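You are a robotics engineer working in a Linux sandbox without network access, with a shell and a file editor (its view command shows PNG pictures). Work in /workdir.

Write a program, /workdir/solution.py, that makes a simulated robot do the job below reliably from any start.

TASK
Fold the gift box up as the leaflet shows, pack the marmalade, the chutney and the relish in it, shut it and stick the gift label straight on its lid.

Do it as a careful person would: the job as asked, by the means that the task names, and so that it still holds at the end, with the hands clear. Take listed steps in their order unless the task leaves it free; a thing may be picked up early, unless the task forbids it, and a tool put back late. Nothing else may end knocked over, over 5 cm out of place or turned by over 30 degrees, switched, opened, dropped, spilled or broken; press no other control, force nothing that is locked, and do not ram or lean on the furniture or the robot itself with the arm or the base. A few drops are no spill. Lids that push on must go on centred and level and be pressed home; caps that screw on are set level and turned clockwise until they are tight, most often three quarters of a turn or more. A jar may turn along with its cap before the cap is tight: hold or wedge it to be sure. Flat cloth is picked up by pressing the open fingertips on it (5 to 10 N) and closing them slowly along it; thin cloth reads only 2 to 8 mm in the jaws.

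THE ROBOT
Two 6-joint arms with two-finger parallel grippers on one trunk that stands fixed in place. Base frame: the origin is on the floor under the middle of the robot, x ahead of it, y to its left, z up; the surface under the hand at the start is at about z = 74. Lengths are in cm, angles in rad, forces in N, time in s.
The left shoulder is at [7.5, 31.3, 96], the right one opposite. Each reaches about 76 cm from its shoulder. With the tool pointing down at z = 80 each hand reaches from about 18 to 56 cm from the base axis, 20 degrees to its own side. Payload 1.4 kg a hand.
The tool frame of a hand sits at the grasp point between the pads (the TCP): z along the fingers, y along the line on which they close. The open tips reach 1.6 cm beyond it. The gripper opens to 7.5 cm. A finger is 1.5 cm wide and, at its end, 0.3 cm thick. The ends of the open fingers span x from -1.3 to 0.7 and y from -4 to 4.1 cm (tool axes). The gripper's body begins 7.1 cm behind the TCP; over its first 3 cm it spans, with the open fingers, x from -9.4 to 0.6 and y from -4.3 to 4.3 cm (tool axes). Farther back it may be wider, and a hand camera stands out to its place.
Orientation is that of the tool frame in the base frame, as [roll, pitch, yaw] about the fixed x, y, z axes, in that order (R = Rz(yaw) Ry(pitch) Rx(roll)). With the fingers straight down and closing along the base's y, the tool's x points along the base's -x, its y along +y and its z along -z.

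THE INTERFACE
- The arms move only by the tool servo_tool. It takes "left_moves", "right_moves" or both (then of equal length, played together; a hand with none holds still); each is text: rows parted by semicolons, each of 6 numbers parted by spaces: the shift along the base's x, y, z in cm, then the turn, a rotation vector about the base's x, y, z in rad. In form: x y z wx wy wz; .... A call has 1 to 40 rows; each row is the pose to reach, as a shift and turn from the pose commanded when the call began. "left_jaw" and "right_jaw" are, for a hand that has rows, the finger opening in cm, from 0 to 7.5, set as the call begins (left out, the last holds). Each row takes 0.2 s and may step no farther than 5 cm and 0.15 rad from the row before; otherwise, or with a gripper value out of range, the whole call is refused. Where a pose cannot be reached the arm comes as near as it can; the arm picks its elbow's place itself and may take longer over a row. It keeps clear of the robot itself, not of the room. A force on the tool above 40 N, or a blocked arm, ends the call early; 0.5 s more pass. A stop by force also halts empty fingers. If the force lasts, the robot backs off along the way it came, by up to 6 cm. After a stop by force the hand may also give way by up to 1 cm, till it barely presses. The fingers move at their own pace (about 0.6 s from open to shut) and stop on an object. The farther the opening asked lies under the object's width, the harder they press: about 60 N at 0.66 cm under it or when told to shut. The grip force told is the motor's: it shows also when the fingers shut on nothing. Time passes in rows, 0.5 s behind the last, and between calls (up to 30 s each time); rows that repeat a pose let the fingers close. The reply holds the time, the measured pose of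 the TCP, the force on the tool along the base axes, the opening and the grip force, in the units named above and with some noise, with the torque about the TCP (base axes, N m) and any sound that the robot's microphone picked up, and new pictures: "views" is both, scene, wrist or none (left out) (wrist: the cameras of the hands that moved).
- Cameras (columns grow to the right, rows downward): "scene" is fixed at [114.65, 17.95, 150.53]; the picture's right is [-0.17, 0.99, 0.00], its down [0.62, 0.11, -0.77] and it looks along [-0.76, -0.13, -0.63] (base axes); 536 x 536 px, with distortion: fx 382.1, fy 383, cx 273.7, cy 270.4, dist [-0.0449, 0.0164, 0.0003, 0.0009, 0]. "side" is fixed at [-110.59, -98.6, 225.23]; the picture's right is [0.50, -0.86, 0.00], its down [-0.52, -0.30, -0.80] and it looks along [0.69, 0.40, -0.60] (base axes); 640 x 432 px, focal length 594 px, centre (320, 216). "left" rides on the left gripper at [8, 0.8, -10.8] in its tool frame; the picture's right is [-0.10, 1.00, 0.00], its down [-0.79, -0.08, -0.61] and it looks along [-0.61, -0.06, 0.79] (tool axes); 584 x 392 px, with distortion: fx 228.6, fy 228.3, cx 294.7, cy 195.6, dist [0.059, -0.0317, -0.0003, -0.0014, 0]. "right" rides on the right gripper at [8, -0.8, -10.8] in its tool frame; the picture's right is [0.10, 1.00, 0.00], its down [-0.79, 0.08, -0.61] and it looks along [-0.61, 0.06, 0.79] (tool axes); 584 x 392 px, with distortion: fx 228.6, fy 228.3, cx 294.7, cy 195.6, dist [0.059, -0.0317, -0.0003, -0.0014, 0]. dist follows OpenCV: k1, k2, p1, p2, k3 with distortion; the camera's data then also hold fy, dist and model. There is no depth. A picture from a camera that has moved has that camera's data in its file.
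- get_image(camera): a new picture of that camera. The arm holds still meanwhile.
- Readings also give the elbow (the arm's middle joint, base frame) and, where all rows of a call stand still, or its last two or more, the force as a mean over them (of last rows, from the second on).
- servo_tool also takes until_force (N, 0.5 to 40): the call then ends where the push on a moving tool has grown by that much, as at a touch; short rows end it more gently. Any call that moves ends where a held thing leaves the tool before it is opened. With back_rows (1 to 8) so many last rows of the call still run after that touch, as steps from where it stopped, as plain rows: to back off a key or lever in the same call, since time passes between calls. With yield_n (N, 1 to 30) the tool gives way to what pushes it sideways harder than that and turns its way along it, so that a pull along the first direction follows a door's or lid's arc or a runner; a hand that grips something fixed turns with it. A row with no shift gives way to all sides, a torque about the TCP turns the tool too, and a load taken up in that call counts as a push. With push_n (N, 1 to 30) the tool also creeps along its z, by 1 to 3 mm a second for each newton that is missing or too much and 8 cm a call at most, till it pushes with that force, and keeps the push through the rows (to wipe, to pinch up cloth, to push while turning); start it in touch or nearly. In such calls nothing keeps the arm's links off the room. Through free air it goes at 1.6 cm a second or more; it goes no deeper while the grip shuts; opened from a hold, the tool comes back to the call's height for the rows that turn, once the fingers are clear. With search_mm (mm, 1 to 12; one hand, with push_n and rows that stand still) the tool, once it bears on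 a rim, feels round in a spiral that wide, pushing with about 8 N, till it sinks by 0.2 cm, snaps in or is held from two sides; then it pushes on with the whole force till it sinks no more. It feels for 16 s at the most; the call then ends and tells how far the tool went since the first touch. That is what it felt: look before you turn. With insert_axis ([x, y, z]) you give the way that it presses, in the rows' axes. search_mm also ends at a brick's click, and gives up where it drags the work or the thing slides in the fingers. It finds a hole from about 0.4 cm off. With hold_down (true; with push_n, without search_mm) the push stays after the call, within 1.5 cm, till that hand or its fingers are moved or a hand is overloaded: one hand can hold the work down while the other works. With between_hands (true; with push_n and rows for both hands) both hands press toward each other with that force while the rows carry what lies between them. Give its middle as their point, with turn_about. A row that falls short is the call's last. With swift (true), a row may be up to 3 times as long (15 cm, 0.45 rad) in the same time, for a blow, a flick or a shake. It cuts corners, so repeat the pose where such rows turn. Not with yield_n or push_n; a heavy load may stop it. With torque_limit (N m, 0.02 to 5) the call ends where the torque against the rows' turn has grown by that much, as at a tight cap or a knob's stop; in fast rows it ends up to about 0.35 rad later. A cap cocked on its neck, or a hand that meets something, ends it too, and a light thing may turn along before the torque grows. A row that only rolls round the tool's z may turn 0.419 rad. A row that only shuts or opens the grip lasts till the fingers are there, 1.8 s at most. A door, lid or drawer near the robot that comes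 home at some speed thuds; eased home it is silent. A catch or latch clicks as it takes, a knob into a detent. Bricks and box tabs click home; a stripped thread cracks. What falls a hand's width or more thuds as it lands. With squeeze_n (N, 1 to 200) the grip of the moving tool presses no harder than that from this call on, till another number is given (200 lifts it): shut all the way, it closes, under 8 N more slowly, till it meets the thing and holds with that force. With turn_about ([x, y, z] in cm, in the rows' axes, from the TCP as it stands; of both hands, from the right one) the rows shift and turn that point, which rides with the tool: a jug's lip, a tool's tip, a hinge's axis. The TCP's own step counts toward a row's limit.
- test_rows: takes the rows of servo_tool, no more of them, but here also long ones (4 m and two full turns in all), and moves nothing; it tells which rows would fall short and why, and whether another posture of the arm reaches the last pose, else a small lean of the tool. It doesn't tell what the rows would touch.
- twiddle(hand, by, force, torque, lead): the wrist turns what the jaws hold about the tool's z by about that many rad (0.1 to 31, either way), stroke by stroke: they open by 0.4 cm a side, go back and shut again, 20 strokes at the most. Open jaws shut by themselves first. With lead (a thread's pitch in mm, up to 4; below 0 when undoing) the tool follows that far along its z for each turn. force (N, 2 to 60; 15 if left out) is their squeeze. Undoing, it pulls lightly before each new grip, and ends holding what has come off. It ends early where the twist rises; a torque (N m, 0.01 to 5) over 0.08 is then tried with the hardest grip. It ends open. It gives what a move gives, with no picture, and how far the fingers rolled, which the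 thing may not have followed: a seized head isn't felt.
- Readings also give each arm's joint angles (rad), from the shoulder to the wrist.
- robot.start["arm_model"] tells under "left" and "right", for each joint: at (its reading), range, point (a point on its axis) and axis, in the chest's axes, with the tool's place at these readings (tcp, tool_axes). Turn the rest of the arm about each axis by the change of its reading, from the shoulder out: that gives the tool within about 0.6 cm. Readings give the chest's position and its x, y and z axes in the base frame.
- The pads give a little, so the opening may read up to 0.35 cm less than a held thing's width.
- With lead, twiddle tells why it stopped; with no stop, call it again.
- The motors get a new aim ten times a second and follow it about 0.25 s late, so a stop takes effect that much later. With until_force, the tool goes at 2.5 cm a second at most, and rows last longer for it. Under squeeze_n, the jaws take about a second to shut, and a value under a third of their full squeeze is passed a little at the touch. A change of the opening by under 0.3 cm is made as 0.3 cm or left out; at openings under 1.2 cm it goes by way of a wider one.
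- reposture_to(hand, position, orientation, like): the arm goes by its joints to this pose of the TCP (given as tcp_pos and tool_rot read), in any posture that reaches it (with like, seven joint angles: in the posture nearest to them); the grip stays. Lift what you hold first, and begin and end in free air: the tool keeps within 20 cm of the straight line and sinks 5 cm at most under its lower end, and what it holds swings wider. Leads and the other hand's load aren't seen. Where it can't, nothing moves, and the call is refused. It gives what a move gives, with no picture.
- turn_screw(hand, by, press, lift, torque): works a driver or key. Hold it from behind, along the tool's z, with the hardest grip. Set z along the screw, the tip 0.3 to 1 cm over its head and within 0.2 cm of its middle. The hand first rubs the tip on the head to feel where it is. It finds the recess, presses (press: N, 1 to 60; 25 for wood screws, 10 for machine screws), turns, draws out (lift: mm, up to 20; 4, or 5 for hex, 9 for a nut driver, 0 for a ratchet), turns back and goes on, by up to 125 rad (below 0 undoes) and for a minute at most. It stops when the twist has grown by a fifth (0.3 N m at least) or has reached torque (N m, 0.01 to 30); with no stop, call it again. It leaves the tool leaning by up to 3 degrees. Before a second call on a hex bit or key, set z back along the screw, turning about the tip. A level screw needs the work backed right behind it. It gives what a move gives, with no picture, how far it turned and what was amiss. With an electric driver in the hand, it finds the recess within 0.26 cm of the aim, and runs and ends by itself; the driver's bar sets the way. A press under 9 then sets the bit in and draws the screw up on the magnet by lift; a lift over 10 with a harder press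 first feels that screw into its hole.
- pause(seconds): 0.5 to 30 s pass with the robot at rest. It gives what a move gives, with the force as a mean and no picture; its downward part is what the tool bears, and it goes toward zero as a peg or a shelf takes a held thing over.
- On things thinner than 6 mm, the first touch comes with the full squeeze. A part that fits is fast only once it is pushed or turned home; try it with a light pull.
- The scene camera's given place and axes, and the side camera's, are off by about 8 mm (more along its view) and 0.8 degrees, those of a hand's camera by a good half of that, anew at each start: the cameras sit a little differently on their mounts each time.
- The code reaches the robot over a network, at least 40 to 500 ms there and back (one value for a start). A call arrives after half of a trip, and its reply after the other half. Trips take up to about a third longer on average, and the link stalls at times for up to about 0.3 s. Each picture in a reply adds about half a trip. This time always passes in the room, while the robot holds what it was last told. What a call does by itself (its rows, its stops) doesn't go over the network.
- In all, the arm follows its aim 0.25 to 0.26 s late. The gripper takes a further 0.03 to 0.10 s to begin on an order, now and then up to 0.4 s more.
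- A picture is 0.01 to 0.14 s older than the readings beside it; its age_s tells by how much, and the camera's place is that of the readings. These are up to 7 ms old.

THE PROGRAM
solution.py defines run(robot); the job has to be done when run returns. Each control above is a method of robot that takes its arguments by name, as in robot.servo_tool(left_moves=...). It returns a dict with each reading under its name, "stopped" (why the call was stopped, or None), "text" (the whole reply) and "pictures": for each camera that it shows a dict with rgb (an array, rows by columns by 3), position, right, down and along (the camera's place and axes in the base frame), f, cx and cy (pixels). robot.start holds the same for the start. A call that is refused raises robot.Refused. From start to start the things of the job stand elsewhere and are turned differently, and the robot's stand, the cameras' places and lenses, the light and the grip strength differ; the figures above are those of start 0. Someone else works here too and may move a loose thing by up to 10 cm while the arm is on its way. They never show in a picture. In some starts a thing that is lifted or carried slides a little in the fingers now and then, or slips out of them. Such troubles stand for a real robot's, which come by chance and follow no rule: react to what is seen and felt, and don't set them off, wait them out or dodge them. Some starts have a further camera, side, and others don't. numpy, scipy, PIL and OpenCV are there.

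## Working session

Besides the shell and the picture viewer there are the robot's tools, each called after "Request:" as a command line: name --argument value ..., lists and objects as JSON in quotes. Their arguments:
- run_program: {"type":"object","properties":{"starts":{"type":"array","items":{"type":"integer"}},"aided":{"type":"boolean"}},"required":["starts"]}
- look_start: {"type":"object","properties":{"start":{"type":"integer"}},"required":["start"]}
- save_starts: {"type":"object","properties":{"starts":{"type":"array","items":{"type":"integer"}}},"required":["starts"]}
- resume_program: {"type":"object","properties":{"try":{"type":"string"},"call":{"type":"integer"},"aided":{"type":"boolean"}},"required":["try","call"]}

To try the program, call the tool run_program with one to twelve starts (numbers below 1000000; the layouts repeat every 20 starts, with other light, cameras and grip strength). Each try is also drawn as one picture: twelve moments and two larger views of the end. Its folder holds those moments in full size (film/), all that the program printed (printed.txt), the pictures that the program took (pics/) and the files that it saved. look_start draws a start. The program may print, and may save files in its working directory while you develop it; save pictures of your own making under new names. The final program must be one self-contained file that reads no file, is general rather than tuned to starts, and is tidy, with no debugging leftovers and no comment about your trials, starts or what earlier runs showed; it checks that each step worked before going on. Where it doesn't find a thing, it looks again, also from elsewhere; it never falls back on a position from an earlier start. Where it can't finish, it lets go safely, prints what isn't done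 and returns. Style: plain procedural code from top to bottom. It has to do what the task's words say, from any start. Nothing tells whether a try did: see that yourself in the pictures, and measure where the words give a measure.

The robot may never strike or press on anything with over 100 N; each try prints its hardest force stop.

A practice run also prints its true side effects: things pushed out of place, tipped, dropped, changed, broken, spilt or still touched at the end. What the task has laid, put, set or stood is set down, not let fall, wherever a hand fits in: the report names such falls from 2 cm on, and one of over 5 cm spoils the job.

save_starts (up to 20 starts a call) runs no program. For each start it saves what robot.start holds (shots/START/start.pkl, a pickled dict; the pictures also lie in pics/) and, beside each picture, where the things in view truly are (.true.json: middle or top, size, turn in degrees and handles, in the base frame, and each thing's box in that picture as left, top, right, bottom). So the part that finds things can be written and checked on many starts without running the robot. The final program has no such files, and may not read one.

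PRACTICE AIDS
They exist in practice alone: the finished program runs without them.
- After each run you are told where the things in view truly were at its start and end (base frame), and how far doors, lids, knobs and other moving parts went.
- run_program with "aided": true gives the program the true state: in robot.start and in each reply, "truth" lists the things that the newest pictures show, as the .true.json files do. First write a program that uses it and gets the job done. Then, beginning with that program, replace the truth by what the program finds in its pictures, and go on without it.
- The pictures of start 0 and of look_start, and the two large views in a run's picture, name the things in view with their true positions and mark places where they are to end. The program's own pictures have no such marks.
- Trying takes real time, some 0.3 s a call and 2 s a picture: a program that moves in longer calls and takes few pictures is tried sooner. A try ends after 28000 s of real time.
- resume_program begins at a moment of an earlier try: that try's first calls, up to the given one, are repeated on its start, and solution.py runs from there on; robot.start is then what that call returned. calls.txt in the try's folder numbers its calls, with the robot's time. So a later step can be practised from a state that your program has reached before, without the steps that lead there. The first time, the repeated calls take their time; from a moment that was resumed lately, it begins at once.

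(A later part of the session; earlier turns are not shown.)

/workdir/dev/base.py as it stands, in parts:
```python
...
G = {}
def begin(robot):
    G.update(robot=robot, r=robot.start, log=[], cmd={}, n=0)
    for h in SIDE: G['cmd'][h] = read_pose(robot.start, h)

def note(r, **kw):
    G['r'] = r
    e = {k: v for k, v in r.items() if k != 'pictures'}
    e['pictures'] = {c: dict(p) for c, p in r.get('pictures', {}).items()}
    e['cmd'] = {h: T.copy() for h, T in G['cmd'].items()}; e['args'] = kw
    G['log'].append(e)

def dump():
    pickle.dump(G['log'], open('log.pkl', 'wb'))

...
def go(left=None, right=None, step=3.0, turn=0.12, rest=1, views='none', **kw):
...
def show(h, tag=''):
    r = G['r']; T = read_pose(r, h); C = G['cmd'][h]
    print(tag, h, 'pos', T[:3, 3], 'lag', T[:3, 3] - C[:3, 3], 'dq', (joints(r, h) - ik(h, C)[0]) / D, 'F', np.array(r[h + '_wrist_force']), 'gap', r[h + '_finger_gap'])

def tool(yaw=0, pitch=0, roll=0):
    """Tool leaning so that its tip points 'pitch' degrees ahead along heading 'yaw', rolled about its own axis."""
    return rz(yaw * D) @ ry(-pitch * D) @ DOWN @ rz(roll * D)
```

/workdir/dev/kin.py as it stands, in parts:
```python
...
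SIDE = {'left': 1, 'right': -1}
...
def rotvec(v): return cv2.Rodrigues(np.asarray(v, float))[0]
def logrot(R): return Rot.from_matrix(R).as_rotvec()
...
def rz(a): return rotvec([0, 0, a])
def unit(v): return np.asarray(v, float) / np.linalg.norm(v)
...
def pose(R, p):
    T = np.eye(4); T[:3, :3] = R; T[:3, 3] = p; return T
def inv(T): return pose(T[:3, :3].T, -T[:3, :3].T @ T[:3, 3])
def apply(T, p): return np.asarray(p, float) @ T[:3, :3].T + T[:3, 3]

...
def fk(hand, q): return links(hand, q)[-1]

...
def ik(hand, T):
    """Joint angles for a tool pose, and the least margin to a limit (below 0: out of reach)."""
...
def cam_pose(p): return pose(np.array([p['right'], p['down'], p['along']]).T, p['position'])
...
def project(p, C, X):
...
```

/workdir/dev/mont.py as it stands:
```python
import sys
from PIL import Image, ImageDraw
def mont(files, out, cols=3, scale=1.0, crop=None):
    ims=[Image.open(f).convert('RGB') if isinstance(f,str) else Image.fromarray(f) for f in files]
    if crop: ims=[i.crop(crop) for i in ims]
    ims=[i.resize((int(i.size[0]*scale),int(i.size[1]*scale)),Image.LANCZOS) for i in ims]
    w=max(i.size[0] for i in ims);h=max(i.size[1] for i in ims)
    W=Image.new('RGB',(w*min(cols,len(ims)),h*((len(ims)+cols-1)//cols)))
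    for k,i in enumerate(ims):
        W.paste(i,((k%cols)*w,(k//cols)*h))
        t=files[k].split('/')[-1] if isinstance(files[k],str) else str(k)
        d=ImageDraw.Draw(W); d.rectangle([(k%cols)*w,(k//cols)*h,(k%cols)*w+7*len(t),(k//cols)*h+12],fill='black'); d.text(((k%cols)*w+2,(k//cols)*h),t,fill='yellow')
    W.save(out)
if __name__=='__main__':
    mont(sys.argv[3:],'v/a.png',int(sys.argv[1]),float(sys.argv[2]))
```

View /workdir/v/a.png

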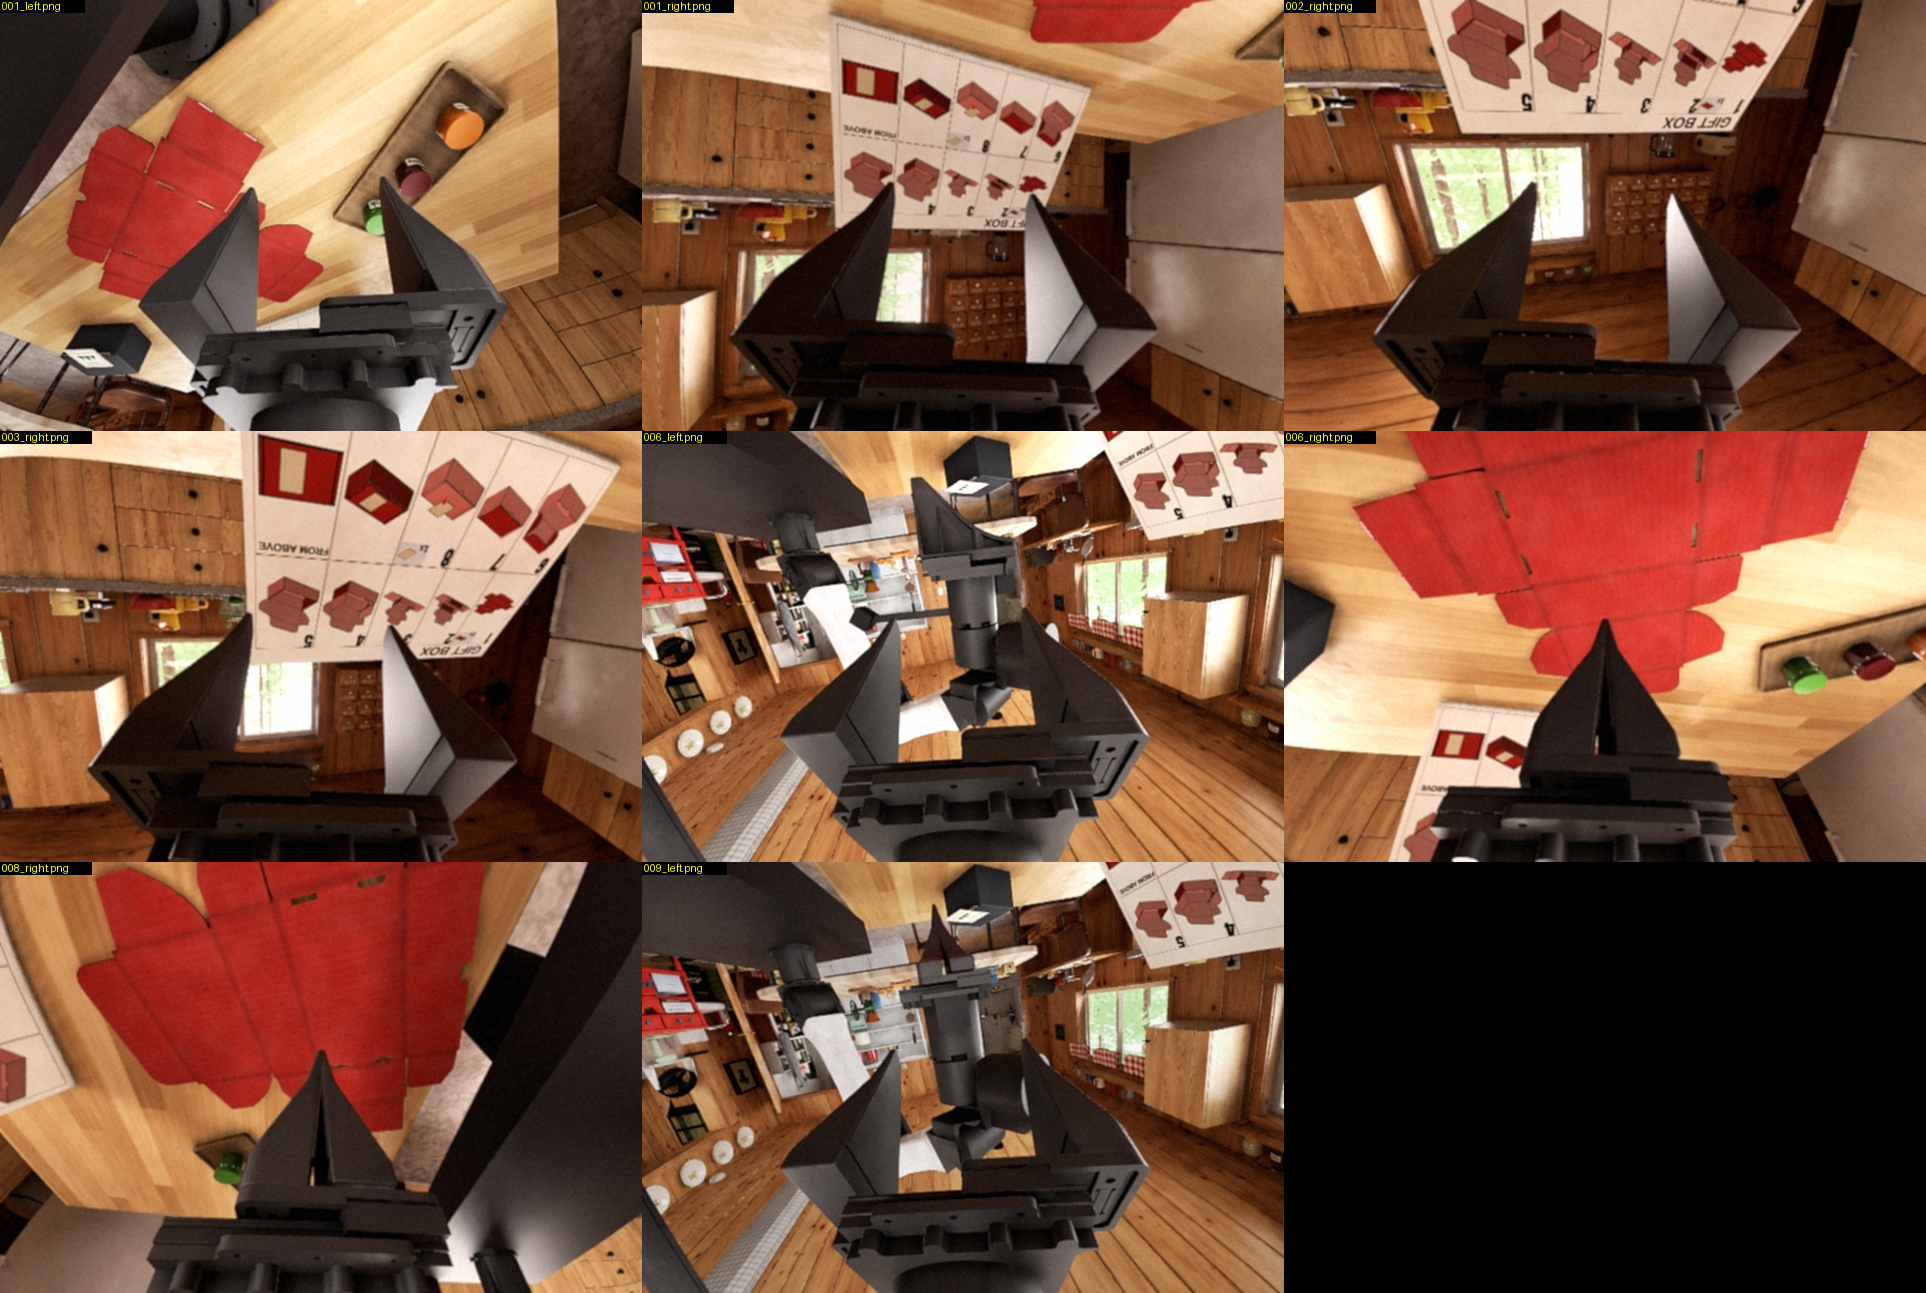

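```bash
cd /workdir; python3 - <<'E'
from PIL import Image
P='runs/002_start0/pics/'
W=Image.new('RGB',(1900,1300))
W.paste(Image.open(P+'003_right.png').crop((215,0,575,215)).rotate(180).resize((1080,645),Image.LANCZOS),(0,0))
W.paste(Image.open(P+'002_right.png').crop((130,0,490,130)).rotate(180).resize((1260,455),Image.LANCZOS),(0,700))
W.paste(Image.open(P+'006_left.png').crop((180,30,380,250)).rotate(180).resize((600,660),Image.LANCZOS),(1280,0))
W.paste(Image.open(P+'009_left.png').crop((180,30,380,240)).rotate(180).resize((600,630),Image.LANCZOS),(1280,665))
W.save('v/a.png')
E
```

```text
(no output)
```

View /workdir/v/a.png

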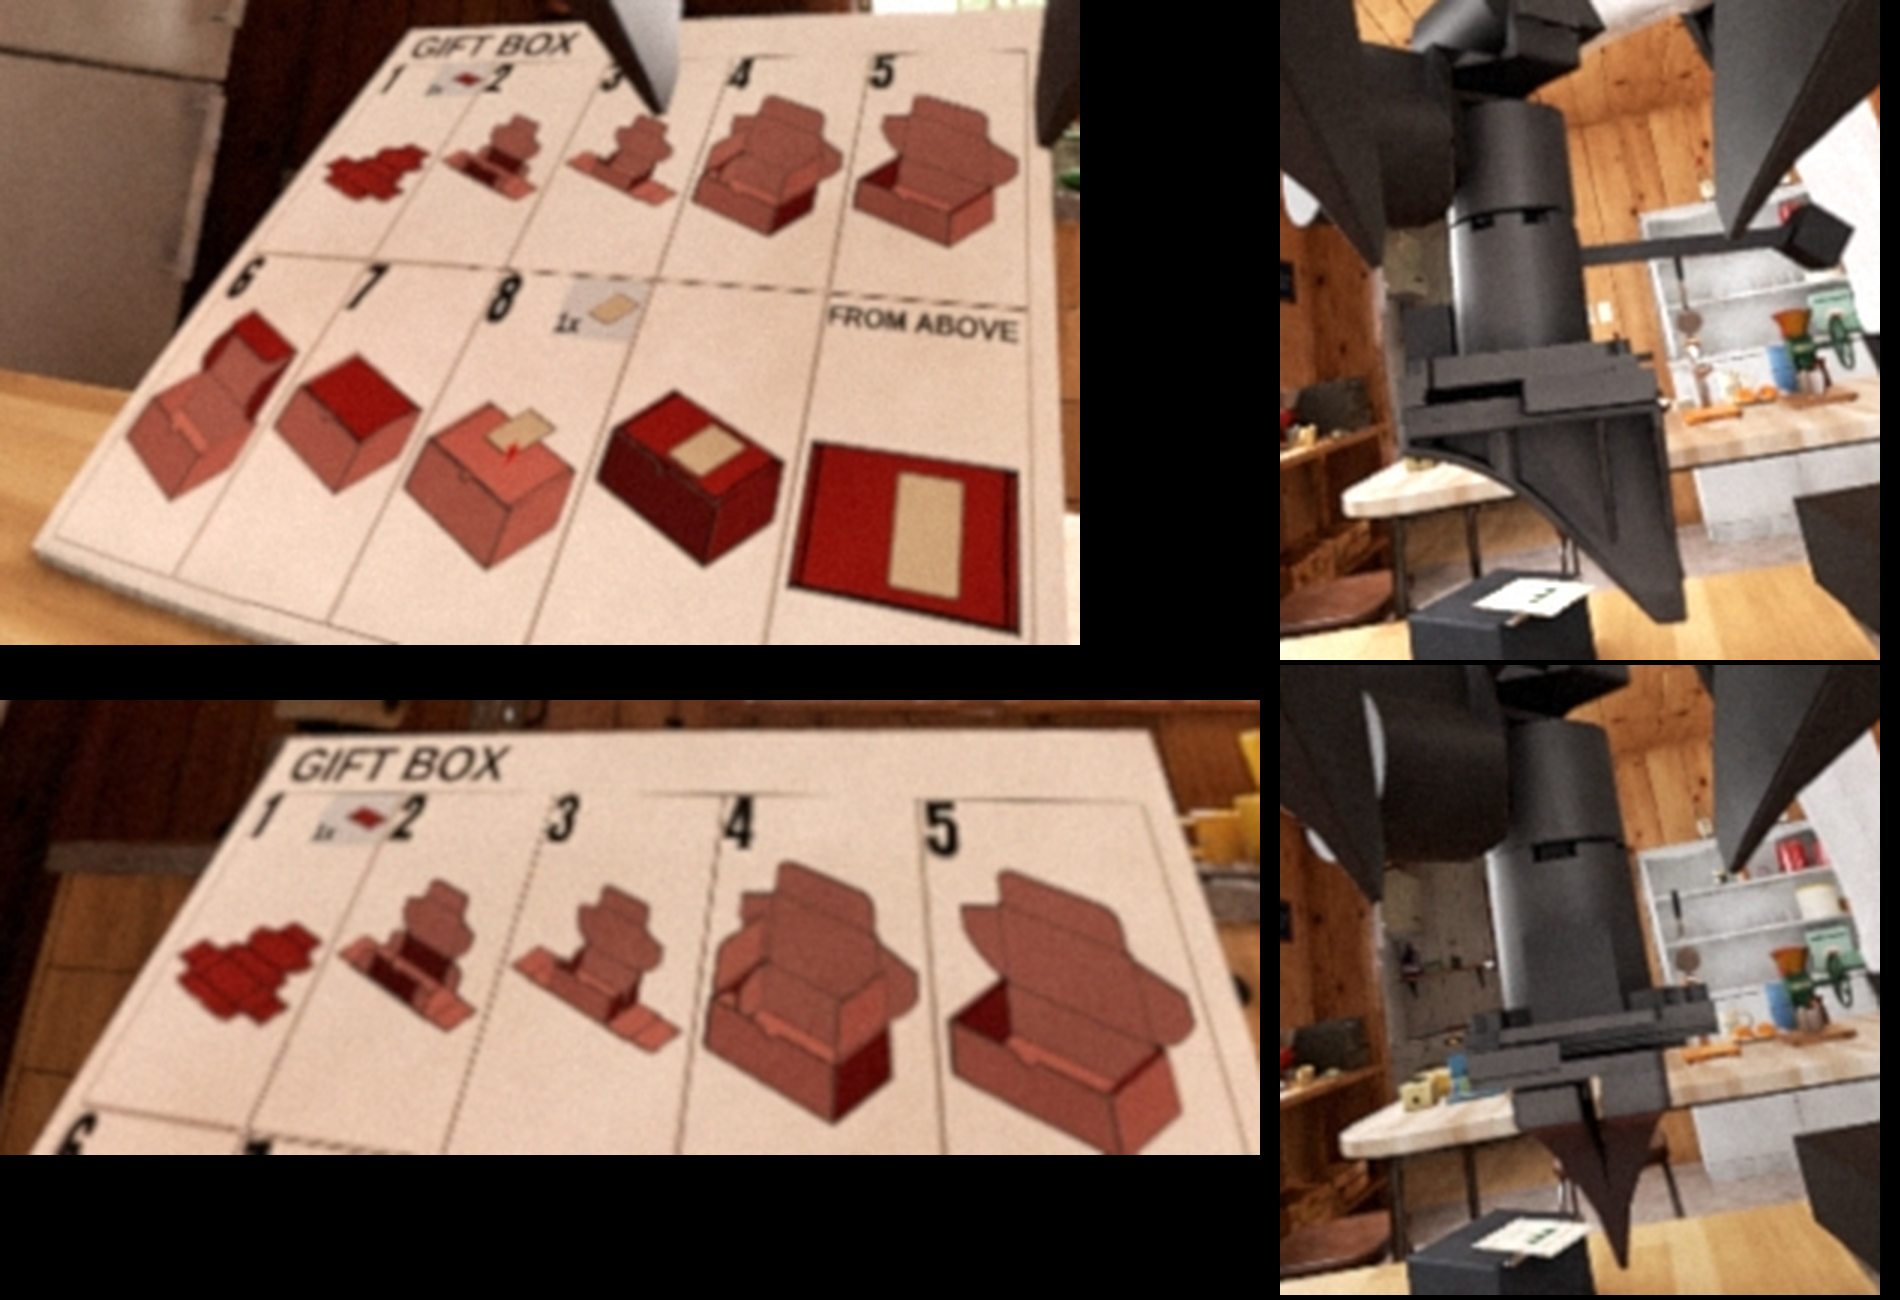

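```bash
cd /workdir; cat > dev/tools.py <<'E'
import json, glob, pickle, sys
import numpy as np, cv2
from PIL import Image
sys.path.insert(0,'/workdir/dev')
from kin import *
from mont import mont
def truth(i):
    T={}
    for f in glob.glob(f'/workdir/shots/{i}/pics/*.true.json'):
        for t in json.load(open(f))['things']: T[t['name']]=t
    return T
def box_truth(T):
    if isinstance(T,list): T={t['name']:t for t in T}
    b=T['gift box']; return pose(rz((b['yaw']+90)*D),[b['centre'][0],b['centre'][1],74.0])
def start(i): return pickle.load(open(f'/workdir/shots/{i}/start.pkl','rb'))
def log(run): return pickle.load(open(glob.glob(f'/workdir/runs/{run}*/log.pkl')[0],'rb'))
def rectify(p,C,z=0.3,s=24,xr=(-15,32),yr=(-26,26)):
    xs=np.arange(xr[1],xr[0],-1/s); ys=np.arange(yr[1],yr[0],-1/s)
    X,Y=np.meshgrid(xs,ys,indexing='ij')
    uv=project(p,C,np.c_[X.ravel(),Y.ravel(),np.full(X.size,z)]).astype(np.float32).reshape(X.shape+(2,))
    return cv2.remap(p['rgb'],uv[...,0]-.5,uv[...,1]-.5,cv2.INTER_CUBIC)
E
python3 - <<'E'
import sys; sys.path.insert(0,'dev')
from tools import *
s=start(11);p=s['pictures']['scene'];B=box_truth(truth(11))
im=rectify(p,inv(B)@cam_pose(p),s=28)
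im=im.copy()
for x in range(-14,32,2):
    cv2.line(im,(0,int((32-x)*28)),(im.shape[1],int((32-x)*28)),(0,255,255) if x==0 else (90,90,90),1); cv2.putText(im,str(x),(0,int((32-x)*28)),0,.5,(0,0,255))
for y in range(-24,26,2):
    cv2.line(im,(int((26-y)*28),0),(int((26-y)*28),im.shape[0]),(0,255,255) if y==0 else (90,90,90),1); cv2.putText(im,str(y),(int((26-y)*28),12),0,.5,(0,0,255))
Image.fromarray(im).save('v/a.png')
E
```

```text
(no output)
```

View /workdir/v/a.png

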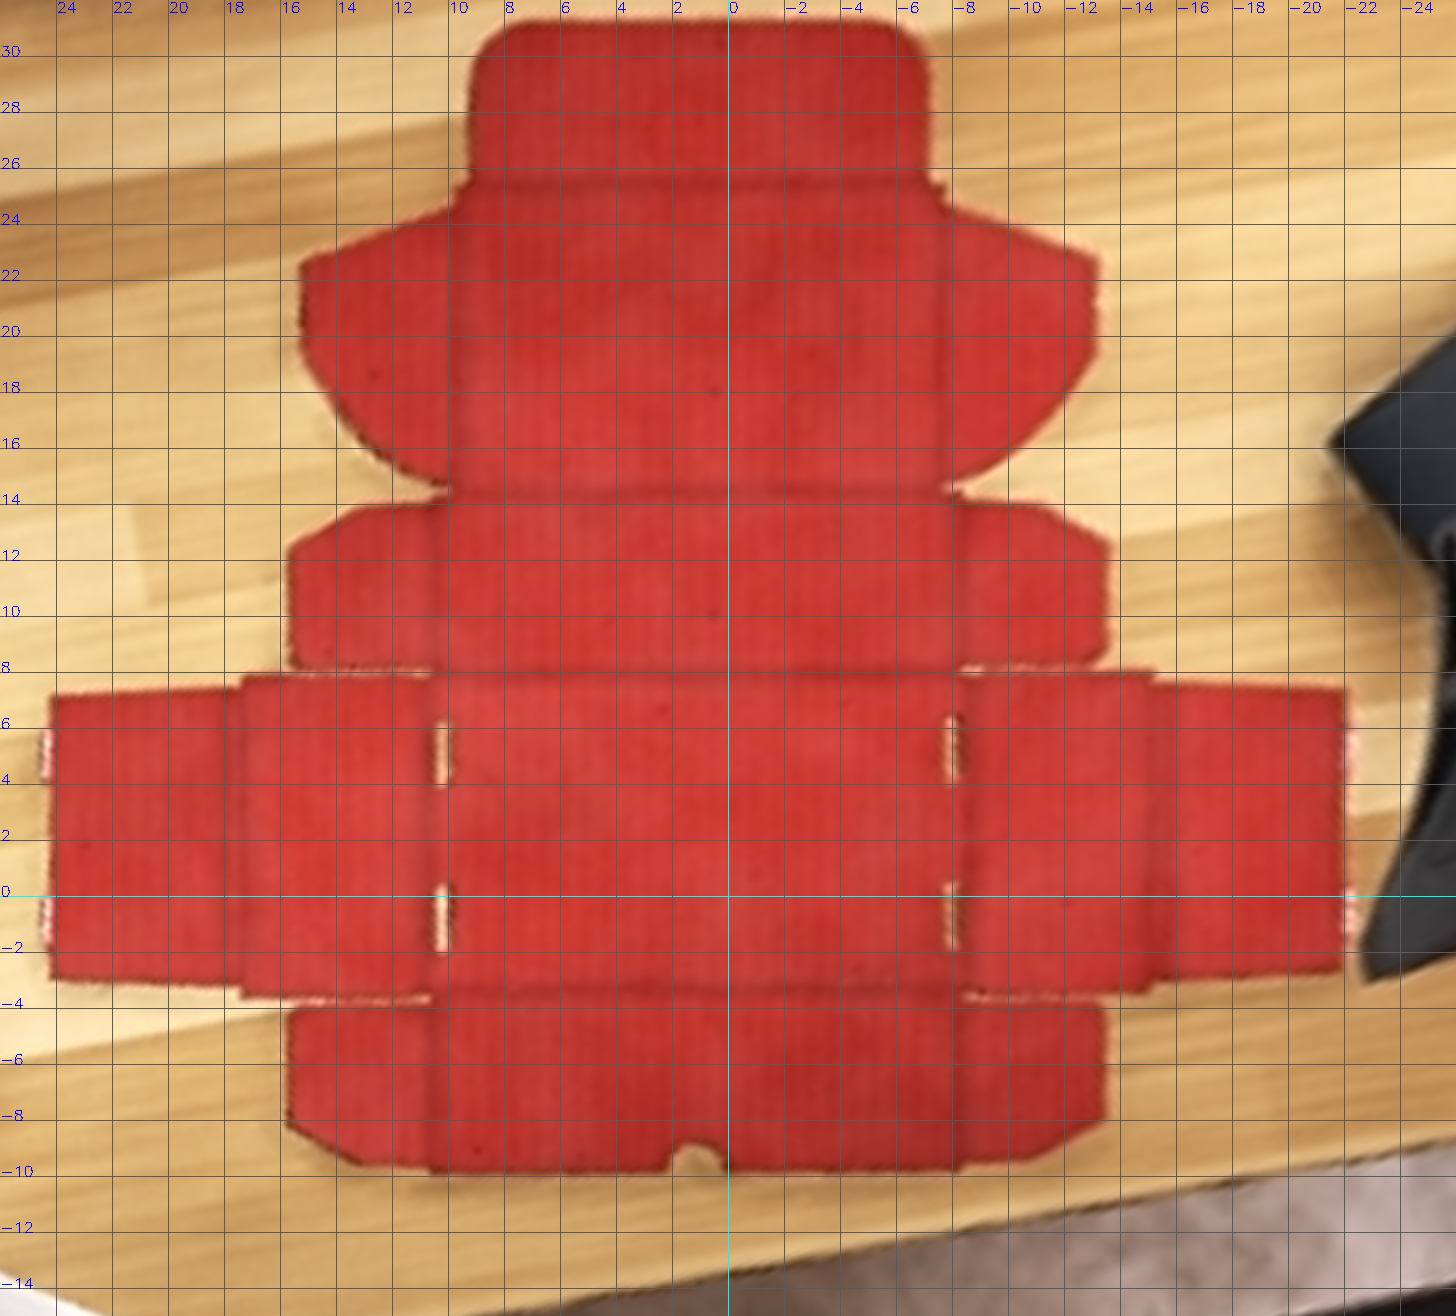

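```bash
cd /workdir; cat > dev/vis.py <<'E'
CARD = 0.28
HALF = [(-11.1, 0), (-11.4, .7), (-12.1, 1.0), (-12.1, 9.5), (-11.9, 9.5), (-11.8, 12.1), (-10.3, 14.55), (-6.5, 14.55), (-6.1, 14.15), (-5.75, 14.15),
        (-5.75, 16.33), (-5.4, 16.33), (-5.4, 17), (-5.1, 23.15), (5.1, 23.15), (5.4, 17), (5.4, 16.33), (5.75, 16.33), (5.75, 14.15), (6.1, 14.15), (6.5, 14.55), (10.3, 14.55),
        (11.8, 12.1), (11.9, 9.5), (12.15, 9.5), (12.4, 8.72), (13.0, 10.4), (14.0, 11.9), (15.5, 13.1), (17.3, 14.25), (20.5, 14.25), (22.5, 8.72), (23.13, 8.72),
        (23.13, 8.25), (27.05, 8.25), (28.05, 7.98), (28.78, 7.25), (29.05, 6.25), (29.05, 0)]
OUTLINE = np.array(HALF + [(x, -y) for x, y in HALF[-2:0:-1]])

def edge_samples(poly, gap=0.6, least=1.2, trim=0.35):
    """Points along a polygon's longer edges, with outward normals and edge numbers."""
    P, N, I = [], [], []
    turn = np.sign(np.sum(poly[:, 0] * np.roll(poly[:, 1], -1) - poly[:, 1] * np.roll(poly[:, 0], -1)))
    for i, (a, b) in enumerate(zip(poly, np.roll(poly, -1, 0))):
        L = np.linalg.norm(b - a)
        if L < least: continue
        t = (b - a) / L
        for s in np.linspace(trim, L - trim, max(2, int(L / gap))):
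            P.append(a + s * t); N.append(turn * np.array([t[1], -t[0]])); I.append(i)
    return np.array(P), np.array(N), np.array(I)

def redness(rgb):
    f = cv2.GaussianBlur(rgb.astype(np.float32), (0, 0), 0.6)
    return (f[..., 0] - f[..., 1]) / (f[..., 0] + f[..., 1] + 25), f

def sample(im, uv):
    uv = uv.astype(np.float32)
    return cv2.remap(im, uv[..., 0] - .5, uv[..., 1] - .5, cv2.INTER_LINEAR, borderMode=cv2.BORDER_REPLICATE)

def red_mask(rgb):
    red, f = redness(rgb)
    return (red > 0.36) & (f[..., 1] - f[..., 2] < 0.16 * (f[..., 0] - f[..., 2]) + 4)

def nudge(T, x): return T @ pose(rotvec(x[3:]), x[:3])

def blank_edges(p, C, reach):
    """Where the flat blank's outline shows in a picture, for a camera at C in the blank's frame."""
    P, N, I = edge_samples(OUTLINE)
    keep = ~((np.abs(P[:, 1]) > 23) & (np.abs(np.abs(P[:, 0]) - 3) < 1.4))
    P, N, I = P[keep], N[keep], I[keep]
    facing = ((C[:2, 3] - P) * N).sum(1) > 0
    X = np.c_[P, np.where(facing, 0, CARD)]
    uv = project(p, C, X)
    t = project(p, C, X + 0.1 * np.c_[-N[:, 1], N[:, 0], 0 * facing]) - uv
    n = np.c_[t[:, 1], -t[:, 0]] / (np.linalg.norm(t, axis=1)[:, None] + 1e-9)
    n *= np.sign(((project(p, C, X + 0.1 * np.c_[N, 0 * facing]) - uv) * n).sum(1))[:, None]
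    red, f = redness(p['rgb'])
    s = np.arange(-reach - 4, reach + 4.01, 0.5)
    line = uv[:, None] + s[None, :, None] * n[:, None]
    r, g = sample(red, line), sample(f[..., 1], line)
    k = np.arange(8, len(s) - 8)
    inner, outer = (r[:, k - 6] + r[:, k - 8]) / 2, (r[:, k + 6] + r[:, k + 8]) / 2
    score = (r[:, k - 2] - r[:, k + 2]) * (inner > 0.36) * (outer < 0.3) * (g[:, k + 6] > g[:, k - 6] + 20) * (outer > 0.02) * (1 - 0.3 * np.abs(s[k]) / reach)
    best = k[score.argmax(1)]
    rows = np.arange(len(P))[:, None]
    w = g[rows, best[:, None] + np.arange(-6, 7)]
    lo, hi = w[:, :2].mean(1), w[:, -2:].mean(1)
    frac = np.clip((w - lo[:, None]) / (hi - lo + 1e-6)[:, None], -0.3, 1.3)
    at = s[best] + 0.5 * (6.5 - frac.sum(1))
    found = uv + at[:, None] * n
    h, wd = red.shape
    ok = (score.max(1) > 0.08) & (found > 5).all(1) & (found < [wd - 5, h - 5]).all(1) & (apply(inv(C), X)[:, 2] > 3)
    return X[ok], found[ok], n[ok], I[ok], N[ok]

def fit_camera(p, C, reaches=(16, 10, 5, 3, 2)):
    for reach in reaches:
        X, uv, n, I, N = blank_edges(p, C, reach)
        if len(X) < 25: return None
        def miss(x): return np.r_[((project(p, nudge(C, x), X) - uv) * n).sum(1), x[:3] / 3, x[3:] / 0.15]
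        sol = least_squares(miss, np.zeros(6), loss='cauchy', f_scale=reach / 4)
        C = nudge(C, sol.x)
    return C, (X, uv, n, I, N), sol.fun[:-6]

def coarse_blank(views, yaws=np.arange(-75, 76, 3), xr=(5, 80), yr=(-65, 55), s=2):
    """Best match of the outline to the red seen on the table in (picture, camera pose) pairs."""
    xs, ys = np.arange(xr[0] - 32, xr[1] + 32, 1 / s), np.arange(yr[0] - 32, yr[1] + 32, 1 / s)
    X, Y = np.meshgrid(xs, ys, indexing='ij')
    pts = np.c_[X.ravel(), Y.ravel(), np.full(X.size, 74.2)]
    vote = np.zeros(X.shape, np.float32)
    for p, C in views:
        uv = project(p, C, pts).reshape(X.shape + (2,))
        h, w = p['rgb'].shape[:2]
        c = apply(inv(C), pts).reshape(X.shape + (3,))
        seen = (uv > 0).all(2) & (uv < [w, h]).all(2) & (c[..., 2] > 0.55 * np.hypot(c[..., 0], c[..., 1]))
        red, f = redness(p['rgb'])
        m = red_mask(p['rgb'])
        v = np.where(m, 1.0, np.where((red > 0.03) & (f[..., 1] > 70), -1.0, -0.1)).astype(np.float32)
        vote += sample(v, uv) * seen
    best = (-1e9,)
    for yaw in yaws:
        o = OUTLINE @ rz(yaw * D)[:2, :2].T
        t = np.zeros((64 * s + 1,) * 2, np.uint8)
        cv2.fillPoly(t, [np.round((o[:, ::-1] + 32) * s * 16).astype(np.int32)], 1, shift=4)
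        t = t.astype(np.float32) - 0.5 * (cv2.dilate(t, np.ones((3 * s + 1,) * 2, np.uint8)) - t)
        m = cv2.matchTemplate(vote, t, cv2.TM_CCORR)
        i, j = np.unravel_index(m.argmax(), m.shape)
        if m[i, j] > best[0]: best = (m[i, j], pose(rz(yaw * D), [xs[i] + 32, ys[j] + 32, 74]))
    return best[1], best[0] / s / s
E
cat > dev/e2.py <<'E'
def look_at(hand, cam, target, spin):
    """Tool pose whose camera, at cam, sees target a little above the fingers."""
    d = unit(np.array(target, float) - cam)
    best = None
    for a in np.arange(-180, 180, 10):
        x = unit(np.cross(np.cross(d, [np.cos(a * D), np.sin(a * D), 0]), d))
        m = unit([-0.3, 0, 0.95]); 
        Rt = np.array([np.cross([0, 1, 0], m), [0, 1, 0], m]).T
        R = np.array([x, np.cross(d, x), d]).T @ Rt.T
        T = pose(R, cam - R @ [8, 0, -10.8]); q, mg = ik(hand, T)
        c = abs(q[5] - spin) + 10 * (mg < 0.1)
        if best is None or c < best[0]: best = (c, T)
    return best[1] if best[0] < 1 else None

def run(robot):
    begin(robot)
    rng = np.random.default_rng(1)
    b = [t for t in robot.start['truth'] if t['name'] == 'gift box'][0]
    B = pose(rz((b['yaw'] + 90) * D), [b['centre'][0], b['centre'][1], 74])
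    try:
        for h in ('right', 'left'):
            o = 'left' if h == 'right' else 'right'
            go(**{o: pose(tool(20 * SIDE[o]), [28, 42 * SIDE[o], 98])})
            n = 0
            for i in range(3000):
                cam = np.array([rng.uniform(18, 45), SIDE[h] * rng.uniform(-12, 35), rng.uniform(94, 112)])
                T = look_at(h, cam, apply(B, [rng.uniform(0, 10), rng.uniform(-6, 6), 0]), rng.uniform(-1.7, 1.7))
                if T is None or T[2, 3] < 82 or T[0, 3] > 46 or T[0, 3] < 24 or np.linalg.norm(cam - apply(B, [5, 0, 0])) > 42: continue
                q0, q1 = ik(h, G['cmd'][h])[0], ik(h, T)[0]
                way = [fk(h, q0 + (q1 - q0) * t) for t in np.linspace(0, 1, 8)[1:]]
                if min(W[2, 3] for W in way) < 80: continue
                go(**{h: way}, rest=2, views='wrist'); show(h)
                n += 1
                if n == 22: break
    finally:
        dump()
E
cat dev/kin.py dev/base.py dev/e2.py > solution.py
cat > dev/t1.py <<'E'
import sys; sys.path.insert(0,'dev')
from tools import *
exec(open('dev/vis.py').read())
import time
for i in range(20):
    s=start(i);p=s['pictures']['scene'];B=box_truth(truth(i)); t=time.time()
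    B0,sc=coarse_blank([(p,cam_pose(p))])
    C,E,res=fit_camera(p,inv(B0)@cam_pose(p),(6,4,3,2))
    d=inv(B@C)@cam_pose(p)
    print(i,(inv(B)@B0)[:2,3],round(logrot((inv(B)@B0)[:3,:3])[2]/D,1),round(sc),len(res),np.median(abs(res)).round(2),d[:3,3],logrot(d[:3,:3])/D,round(time.time()-t,2))
E
python3 dev/t1.py
```

```text
Traceback (most recent call last):
  File "/workdir/dev/t1.py", line 7, in <module>
    B0,sc=coarse_blank([(p,cam_pose(p))])
          ~~~~~~~~~~~~^^^^^^^^^^^^^^^^^^^
  File "<string>", line 93, in coarse_blank
cv2.error: OpenCV(4.12.0) /io/opencv/modules/imgproc/src/templmatch.cpp:1168: error: (-215:Assertion failed) (depth == CV_8U || depth == CV_32F) && type == _templ.type() && _img.dims() <= 2 in function 'matchTemplate'
```

Request:
run_program --starts '[0,11]' --aided true

```text
start 0: the program ran to its end; ended at 187 s after 46 calls; force stops 0; side effects: none; picture: runs/003_start0/film.png
truly, at the start (base frame, cm): gift box middle [30.9, -8.1, 74.1], turned -78.0 degrees; marmalade middle [43.5, 37.0, 76.7], turned -167.0 degrees; gift box inside top [31.3, -8.0, 74.3], turned -78.0 degrees; chutney middle [46.7, 29.4, 76.7], turned -158.0 degrees; relish middle [49.8, 21.9, 76.7], turned -149.0 degrees; gift label middle [39.3, -45.5, 81.5], turned -129.0 degrees; gift box front wall middle [22.3, -10.0, 74.1], turned to 0.0 degrees (shut 90.0, open 0.0); gift box right front ear middle [25.0, -21.7, 74.1], turned to -0.0 degrees (shut 90.0, open 0.0); gift box left front ear middle [19.8, 1.8, 74.1], turned to -0.0 degrees (shut 90.0, open 0.0); gift box right outer wall middle [33.8, -20.9, 74.1], turned to -0.0 degrees (shut 90.0, open 0.0); gift box left outer wall middle [28.1, 4.7, 74.1], turned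 to -0.0 degrees (shut 90.0, open 0.0); gift box back wall middle [39.7, -6.1, 74.1], turned to -0.0 degrees (shut 90.0, open 0.0); gift box right wall top middle [34.5, -24.4, 74.1], turned to 0.0 degrees (shut 90.0, open 0.0); gift box left wall top middle [27.4, 8.2, 74.1], turned to 0.0 degrees (shut 90.0, open 0.0); gift box right back ear middle [42.1, -17.9, 74.1], turned to 0.0 degrees (shut 90.0, open 0.0); gift box left back ear middle [36.9, 5.5, 74.1], turned to 0.0 degrees (shut 90.0, open 0.0)
truly, at the end (base frame, cm): gift box middle [30.9, -8.1, 74.1], turned -78.0 degrees; marmalade middle [43.5, 37.0, 76.7], turned -167.0 degrees; gift box inside top [31.3, -8.0, 74.3], turned -78.0 degrees; chutney middle [46.7, 29.4, 76.7], turned -158.0 degrees; relish middle [49.8, 21.9, 76.7], turned -149.0 degrees; gift label middle [39.3, -45.5, 81.5], turned -129.0 degrees; gift box left back ear middle [36.9, 5.5, 74.1], turned to 0.0 degrees (shut 90.0, open 0.0); gift box left lid wing middle [45.8, 6.6, 74.1], turned to 0.0 degrees (shut 90.0, open 0.0); gift box left wall top middle [27.4, 8.2, 74.1], turned to 0.0 degrees (shut 90.0, open 0.0); gift box left inner wall middle [26.6, 11.7, 74.1], turned to 0.0 degrees (shut 90.0, open 0.0); gift box left outer wall middle [28.1, 4.7, 74.1], turned to -0.0 degrees (shut 90.0, open 0.0); gift box back wall middle [39.7, -6.1, 74.1], turned to -0.0 degrees (shut 90.0, open 0.0); gift box lid middle [48.2, -4.3, 74.1], turned to -0.0 degrees (shut 90.0, open 0.0); gift box left front ear middle [19.8, 1.8, 74.1], turned to -0.0 degrees (shut 90.0, open 0.0); jar tray middle [46.7, 29.4, 74.6], turned -158.0 degrees; gift box tuck flap middle [56.4, -2.5, 74.1], turned to -0.0 degrees (shut 90.0, open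 0.0)
truly, parts that move: gift box front wall turns from 90 (shut) to 0 (open) degrees: 0 at the start, 0 to 0 on the way, 0 at the end; gift box right front ear turns from 90 (shut) to 0 (open) degrees: -0 at the start, -0 to -0 on the way, -0 at the end; gift box left front ear turns from 90 (shut) to 0 (open) degrees: -0 at the start, -0 to -0 on the way, -0 at the end; gift box right outer wall turns from 90 (shut) to 0 (open) degrees: -0 at the start, -0 to -0 on the way, -0 at the end; gift box left outer wall turns from 90 (shut) to 0 (open) degrees: -0 at the start, -0 to -0 on the way, -0 at the end; gift box back wall turns from 90 (shut) to 0 (open) degrees: -0 at the start, -0 to -0 on the way, -0 at the end; gift box right wall top turns from 90 (shut) to 0 (open) degrees: 0 at the start, 0 to 0 on the way, 0 at the end; gift box left wall top turns from 90 (shut) to 0 (open) degrees: 0 at the start, 0 to 0 on the way, 0 at the end
 [-0.09 -1.91  2.14 -1.35 -1.   -0.77] F [-4.1  6.5 -2.6] gap 7.49
 left pos [28.01 -2.72 95.82] lag [-0.01 -0.03 -0.46] dq [ 0.46  1.3  -1.09  1.17  0.81 -0.98] F [ 2.8 -3.7  1.1] gap 7.49
 left pos [25.16  1.54 87.34] lag [ 0.68 -0.28 -0.77] dq [-5.04 -1.19 -5.59  8.02 -7.21 23.64] F [ 1.1 -0.2  2.2] gap 7.49
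 left pos [25.84  2.54 83.85] lag [-3.41  4.72 -4.78] dq [ 13.68  -2.65  17.32 -23.48  14.61 -89.05] F [-2.3  0.6 -0.4] gap 7.49
 left pos [25.8   2.52 83.84] lag [ 0.48  7.14 -3.34] dq [-16.93 -18.39  26.24 -22.36 -21.04  45.93] F [0.2 0.9 1.1] gap 7.49
 left pos [26.1  -0.39 90.48] lag [ 0.35  7.05 -3.42] dq [-11.03  -5.52   6.97  -5.   -15.15  56.08] F [-0.2  6.3 -0.9] gap 7.49
 left pos [28.43 15.01 87.62] lag [ 0.6   6.89 -3.58] dq [-35.27  11.92  -8.28  15.49 -36.61  34.53] F [ 2.1 -1.5  0.5] gap 7.49
 left pos [25.65  7.89 86.99] lag [ 0.01  7.53 -4.1 ] dq [-17.85 -13.72   7.61   4.3  -24.79  50.91] F [-1.   4.3 -0.2] gap 7.49
 left pos [25.    6.53 85.4 ] lag [ 0.43  7.   -3.42] dq [-15.51 -15.99  10.17   0.35 -23.02  51.09] F [-0.3  1.9  1.1] gap 7.49
 left pos [38.8  12.46 88.29] lag [ 0.4   7.   -3.31] dq [-16.34  13.09  -4.51   6.95 -10.81  43.1 ] F [-5.7 -0.5 -1. ] gap 7.49
 left pos [37.69 16.77 79.53] lag [-0.12  5.55 -3.21] dq [-7.47 -5.69 14.27 -8.55 11.3  38.4 ] F [ 1.5 -0.4 -3.1] gap 7.49
 left pos [36.19 17.45 79.44] lag [ 1.9   4.86 -6.84] dq [ -5.43  -3.53   6.23 -10.51  23.77  25.63] F [-0.3 -0.7 -2.7] gap 7.49
 left pos [35.2  11.66 89.07] lag [ 2.26  5.41 -6.78] dq [-16.86  -6.9   35.9  -45.85 -12.66  19.32] F [-0.8  0.  -3. ] gap 7.49
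 left pos [43.69  3.9  84.12] lag [ 2.41  5.16 -5.36] dq [ -6.86 -27.07  62.44 -58.81   3.89  18.52] F [-5.7  2.6  0.3] gap 7.49
 left pos [27.97 -7.2  87.15] lag [ 2.36  5.12 -5.48] dq [-13.45   2.52   0.98   2.74 -23.82  10.08] F [-2.3  7.4 -0.3] gap 7.49
 left pos [32.67 -1.67 86.71] lag [ 2.03  4.79 -6.59] dq [-12.7  -24.95  56.92 -53.18 -15.73   5.75] F [ 3.  -4.1  0.2] gap 7.49
 left pos [34.19  8.06 87.66] lag [ 2.62  4.98 -6.32] dq [-12.87  -6.71  36.4  -50.09  -5.22  17.59] F [ 2.7 -1.3 -0.2] gap 7.49
 left pos [33.48  7.08 86.93] lag [ 3.    4.74 -5.59] dq [ -0.17  -1.33  22.23 -32.97  21.06  24.09] F [ 3.2 -0.1 -2.6] gap 7.49
 left pos [29.78  7.18 82.79] lag [ 5.39  5.73 -8.21] dq [-48.99  15.71  21.   -53.68 -45.96 154.41] F [-0.3 -0.1  2.6] gap 7.49
 left pos [37.53 11.07 84.04] lag [  3.4    4.61 -10.9 ] dq [-24.17   9.39  39.97 -59.28 -11.26 156.57] F [-0.7 -1.7 -3.3] gap 7.49

start 11: the program ran to its end; ended at 207 s after 46 calls; force stops 0; side effects: none; picture: runs/003_start11/film.png
truly, at the start (base frame, cm): gift box middle [37.4, -3.3, 74.1], turned -101.0 degrees; marmalade middle [34.5, 32.2, 76.7], turned -95.0 degrees; gift box inside top [37.8, -3.4, 74.3], turned -101.0 degrees; chutney middle [42.7, 32.8, 76.7], turned -86.0 degrees; relish middle [50.8, 33.3, 76.7], turned -77.0 degrees; gift label middle [40.7, -38.0, 81.5], turned -62.0 degrees; gift box right front ear middle [26.5, -13.3, 74.1], turned to -0.0 degrees (shut 90.0, open 0.0); gift box front wall middle [28.7, -1.5, 74.1], turned to 0.0 degrees (shut 90.0, open 0.0); gift box right outer wall middle [34.8, -16.1, 74.1], turned to -0.0 degrees (shut 90.0, open 0.0); gift box right wall top middle [34.1, -19.6, 74.1], turned to 0.0 degrees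 (shut 90.0, open 0.0); gift box right inner wall middle [33.4, -23.1, 74.1], turned to 0.0 degrees (shut 90.0, open 0.0); gift box left front ear middle [31.2, 10.2, 74.1], turned to -0.0 degrees (shut 90.0, open 0.0); gift box right back ear middle [43.6, -16.8, 74.1], turned to 0.0 degrees (shut 90.0, open 0.0); gift box back wall middle [46.2, -5.0, 74.1], turned to -0.0 degrees (shut 90.0, open 0.0); gift box left outer wall middle [40.0, 9.6, 74.1], turned to -0.0 degrees (shut 90.0, open 0.0); jar tray middle [42.7, 32.8, 74.6], turned -86.0 degrees
truly, at the end (base frame, cm): gift box middle [37.4, -3.3, 74.1], turned -101.0 degrees; marmalade middle [34.5, 32.2, 76.7], turned -95.0 degrees; gift box inside top [37.8, -3.4, 74.3], turned -101.0 degrees; chutney middle [42.7, 32.8, 76.7], turned -86.0 degrees; relish middle [50.8, 33.3, 76.7], turned -77.0 degrees; gift label middle [40.7, -38.0, 81.5], turned -62.0 degrees; gift box left front ear middle [31.2, 10.2, 74.1], turned to -0.0 degrees (shut 90.0, open 0.0); gift box front wall middle [28.7, -1.5, 74.1], turned to 0.0 degrees (shut 90.0, open 0.0); label feeder middle [44.3, -36.1, 77.7], turned -62.0 degrees; gift box left outer wall middle [40.0, 9.6, 74.1], turned to -0.0 degrees (shut 90.0, open 0.0); gift box left wall top middle [40.7, 13.1, 74.1], turned to 0.0 degrees (shut 90.0, open 0.0); gift box right front ear middle [26.5, -13.3, 74.1], turned to -0.0 degrees (shut 90.0, open 0.0); gift box right inner wall middle [33.4, -23.1, 74.1], turned to 0.0 degrees (shut 90.0, open 0.0); gift box left inner wall middle [41.4, 16.5, 74.1], turned to 0.0 degrees (shut 90.0, open 0.0); gift box right wall top middle [34.1, -19.6, 74.1], turned to 0.0 degrees (shut 90.0, open 0.0); gift box right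 outer wall middle [34.8, -16.1, 74.1], turned to -0.0 degrees (shut 90.0, open 0.0)
truly, parts that move: gift box right front ear turns from 90 (shut) to 0 (open) degrees: -0 at the start, -0 to -0 on the way, -0 at the end; gift box front wall turns from 90 (shut) to 0 (open) degrees: 0 at the start, 0 to 0 on the way, 0 at the end; gift box right outer wall turns from 90 (shut) to 0 (open) degrees: -0 at the start, -0 to -0 on the way, -0 at the end; gift box right wall top turns from 90 (shut) to 0 (open) degrees: 0 at the start, 0 to 0 on the way, 0 at the end; gift box right inner wall turns from 90 (shut) to 0 (open) degrees: 0 at the start, 0 to 0 on the way, 0 at the end; gift box left front ear turns from 90 (shut) to 0 (open) degrees: -0 at the start, -0 to -0 on the way, -0 at the end; gift box right back ear turns from 90 (shut) to 0 (open) degrees: 0 at the start, 0 to 0 on the way, 0 at the end; gift box back wall turns from 90 (shut) to 0 (open) degrees: -0 at the start, -0 to -0 on the way, -0 at the end
0.21 -1.16  0.86 -0.45 -1.22 -0.78] F [-3.9  6.4 -3.7] gap 7.49
 left pos [42.53 11.33 96.11] lag [ 0.43 -0.08 -1.07] dq [ 0.3   2.05 -0.94 -0.24  1.09  0.66] F [ 4.4 -1.6 -0.4] gap 7.49
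 left pos [28.97 -1.59 96.94] lag [ 0.05  0.04 -0.37] dq [-0.52  1.12 -0.85  1.   -0.8  -0.61] F [ 4.4 -3.3  1.5] gap 7.49
 left pos [27.22  2.11 87.49] lag [ 0.79 -0.37 -0.61] dq [-4.85 -2.44 -5.89  9.34 -7.64 24.67] F [ 1.6 -1.1  2.1] gap 7.49
 left pos [27.96  3.08 84.37] lag [-2.29  3.91 -5.95] dq [ 11.28   4.4   13.54 -24.7   11.95 -89.6 ] F [ 0.6 -4.2 -1.1] gap 7.49
 left pos [26.51  2.77 82.27] lag [-0.55  6.16 -4.64] dq [-10.98 -16.08  28.93 -30.15 -22.86  22.1 ] F [1.  0.6 2.4] gap 7.49
 left pos [27.34  0.14 89.18] lag [-0.74  6.78 -4.94] dq [ -7.62  -6.49  10.48  -5.92 -18.88  32.82] F [-1.   5.7 -0.4] gap 7.49
 left pos [28.74 14.89 85.42] lag [-0.65  6.58 -5.13] dq [-33.35   4.61   1.28   8.08 -40.69  12.12] F [ 2.8 -1.6 -0.3] gap 7.49
 left pos [26.45  7.71 85.88] lag [-1.01  6.84 -5.33] dq [-12.6  -13.97  13.11  -0.54 -26.05  28.88] F [-0.5  4.  -0.5] gap 7.49
 left pos [27.03  6.51 86.08] lag [-13.51  13.73   3.71] dq [  2.1  -74.35 107.08 -77.61 -20.73  22.46] F [-0.1  3.4  0. ] gap 7.49
 left pos [16.95  7.47 91.77] lag [-9.52  7.31  2.64] dq [ 17.19 -50.54  37.21 -14.8   -9.49  28.36] F [ 1.4 -2.4 -0.2] gap 7.49
 left pos [30.28 13.85 91.93] lag [-9.41  8.12  1.9 ] dq [-16.95 -42.64  53.   -38.97 -17.99  43.71] F [-3.8 -1.7 -1.6] gap 7.49
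 left pos [31.92 20.45 85.83] lag [-9.77  7.99  2.04] dq [ -5.87 -25.55   7.3   47.93  29.02  15.39] F [-3.1 -1.6 -0.1] gap 7.49
 left pos [26.62 21.32 87.61] lag [-9.75  8.01  1.97] dq [-11.01  -9.67  -4.84  58.03  36.2   -0.85] F [-3.5 -2.3  1.1] gap 7.49
 left pos [24.74 15.56 97.89] lag [-9.84  8.21  1.29] dq [ 12.97 -38.56  29.39   5.07  37.45  54.87] F [ 1.2  1.  -2.4] gap 7.49
 left pos [34.22  7.62 93.6 ] lag [-9.66  8.17  2.27] dq [ 10.75 -28.95  39.86   2.05  31.79  55.2 ] F [-2.8  4.9 -2. ] gap 7.49
 left pos [18.5  -2.06 94.38] lag [-8.93  8.42  2.24] dq [  5.07 -46.04  54.08 -38.94 -13.27  33.47] F [ 0.7  3.9 -2.2] gap 7.49
 left pos [22.37  2.61 96.16] lag [-9.88  8.11  2.01] dq [ 18.91 -36.7   57.36 -16.95  32.24  58.  ] F [ 1.   4.7 -1.7] gap 7.49
 left pos [18.2   8.9  93.49] lag [-8.04  5.17  3.58] dq [ 13.58 -53.91  25.02   0.42  -5.72  42.08] F [ 0.7 -0.7  1. ] gap 7.49
 left pos [18.86  9.39 92.62] lag [-14.09   5.19  -2.43] dq [ 54.08 -52.36  65.72 -48.57  48.73 -74.98] F [-1.4  0.9  2. ] gap 7.49
```

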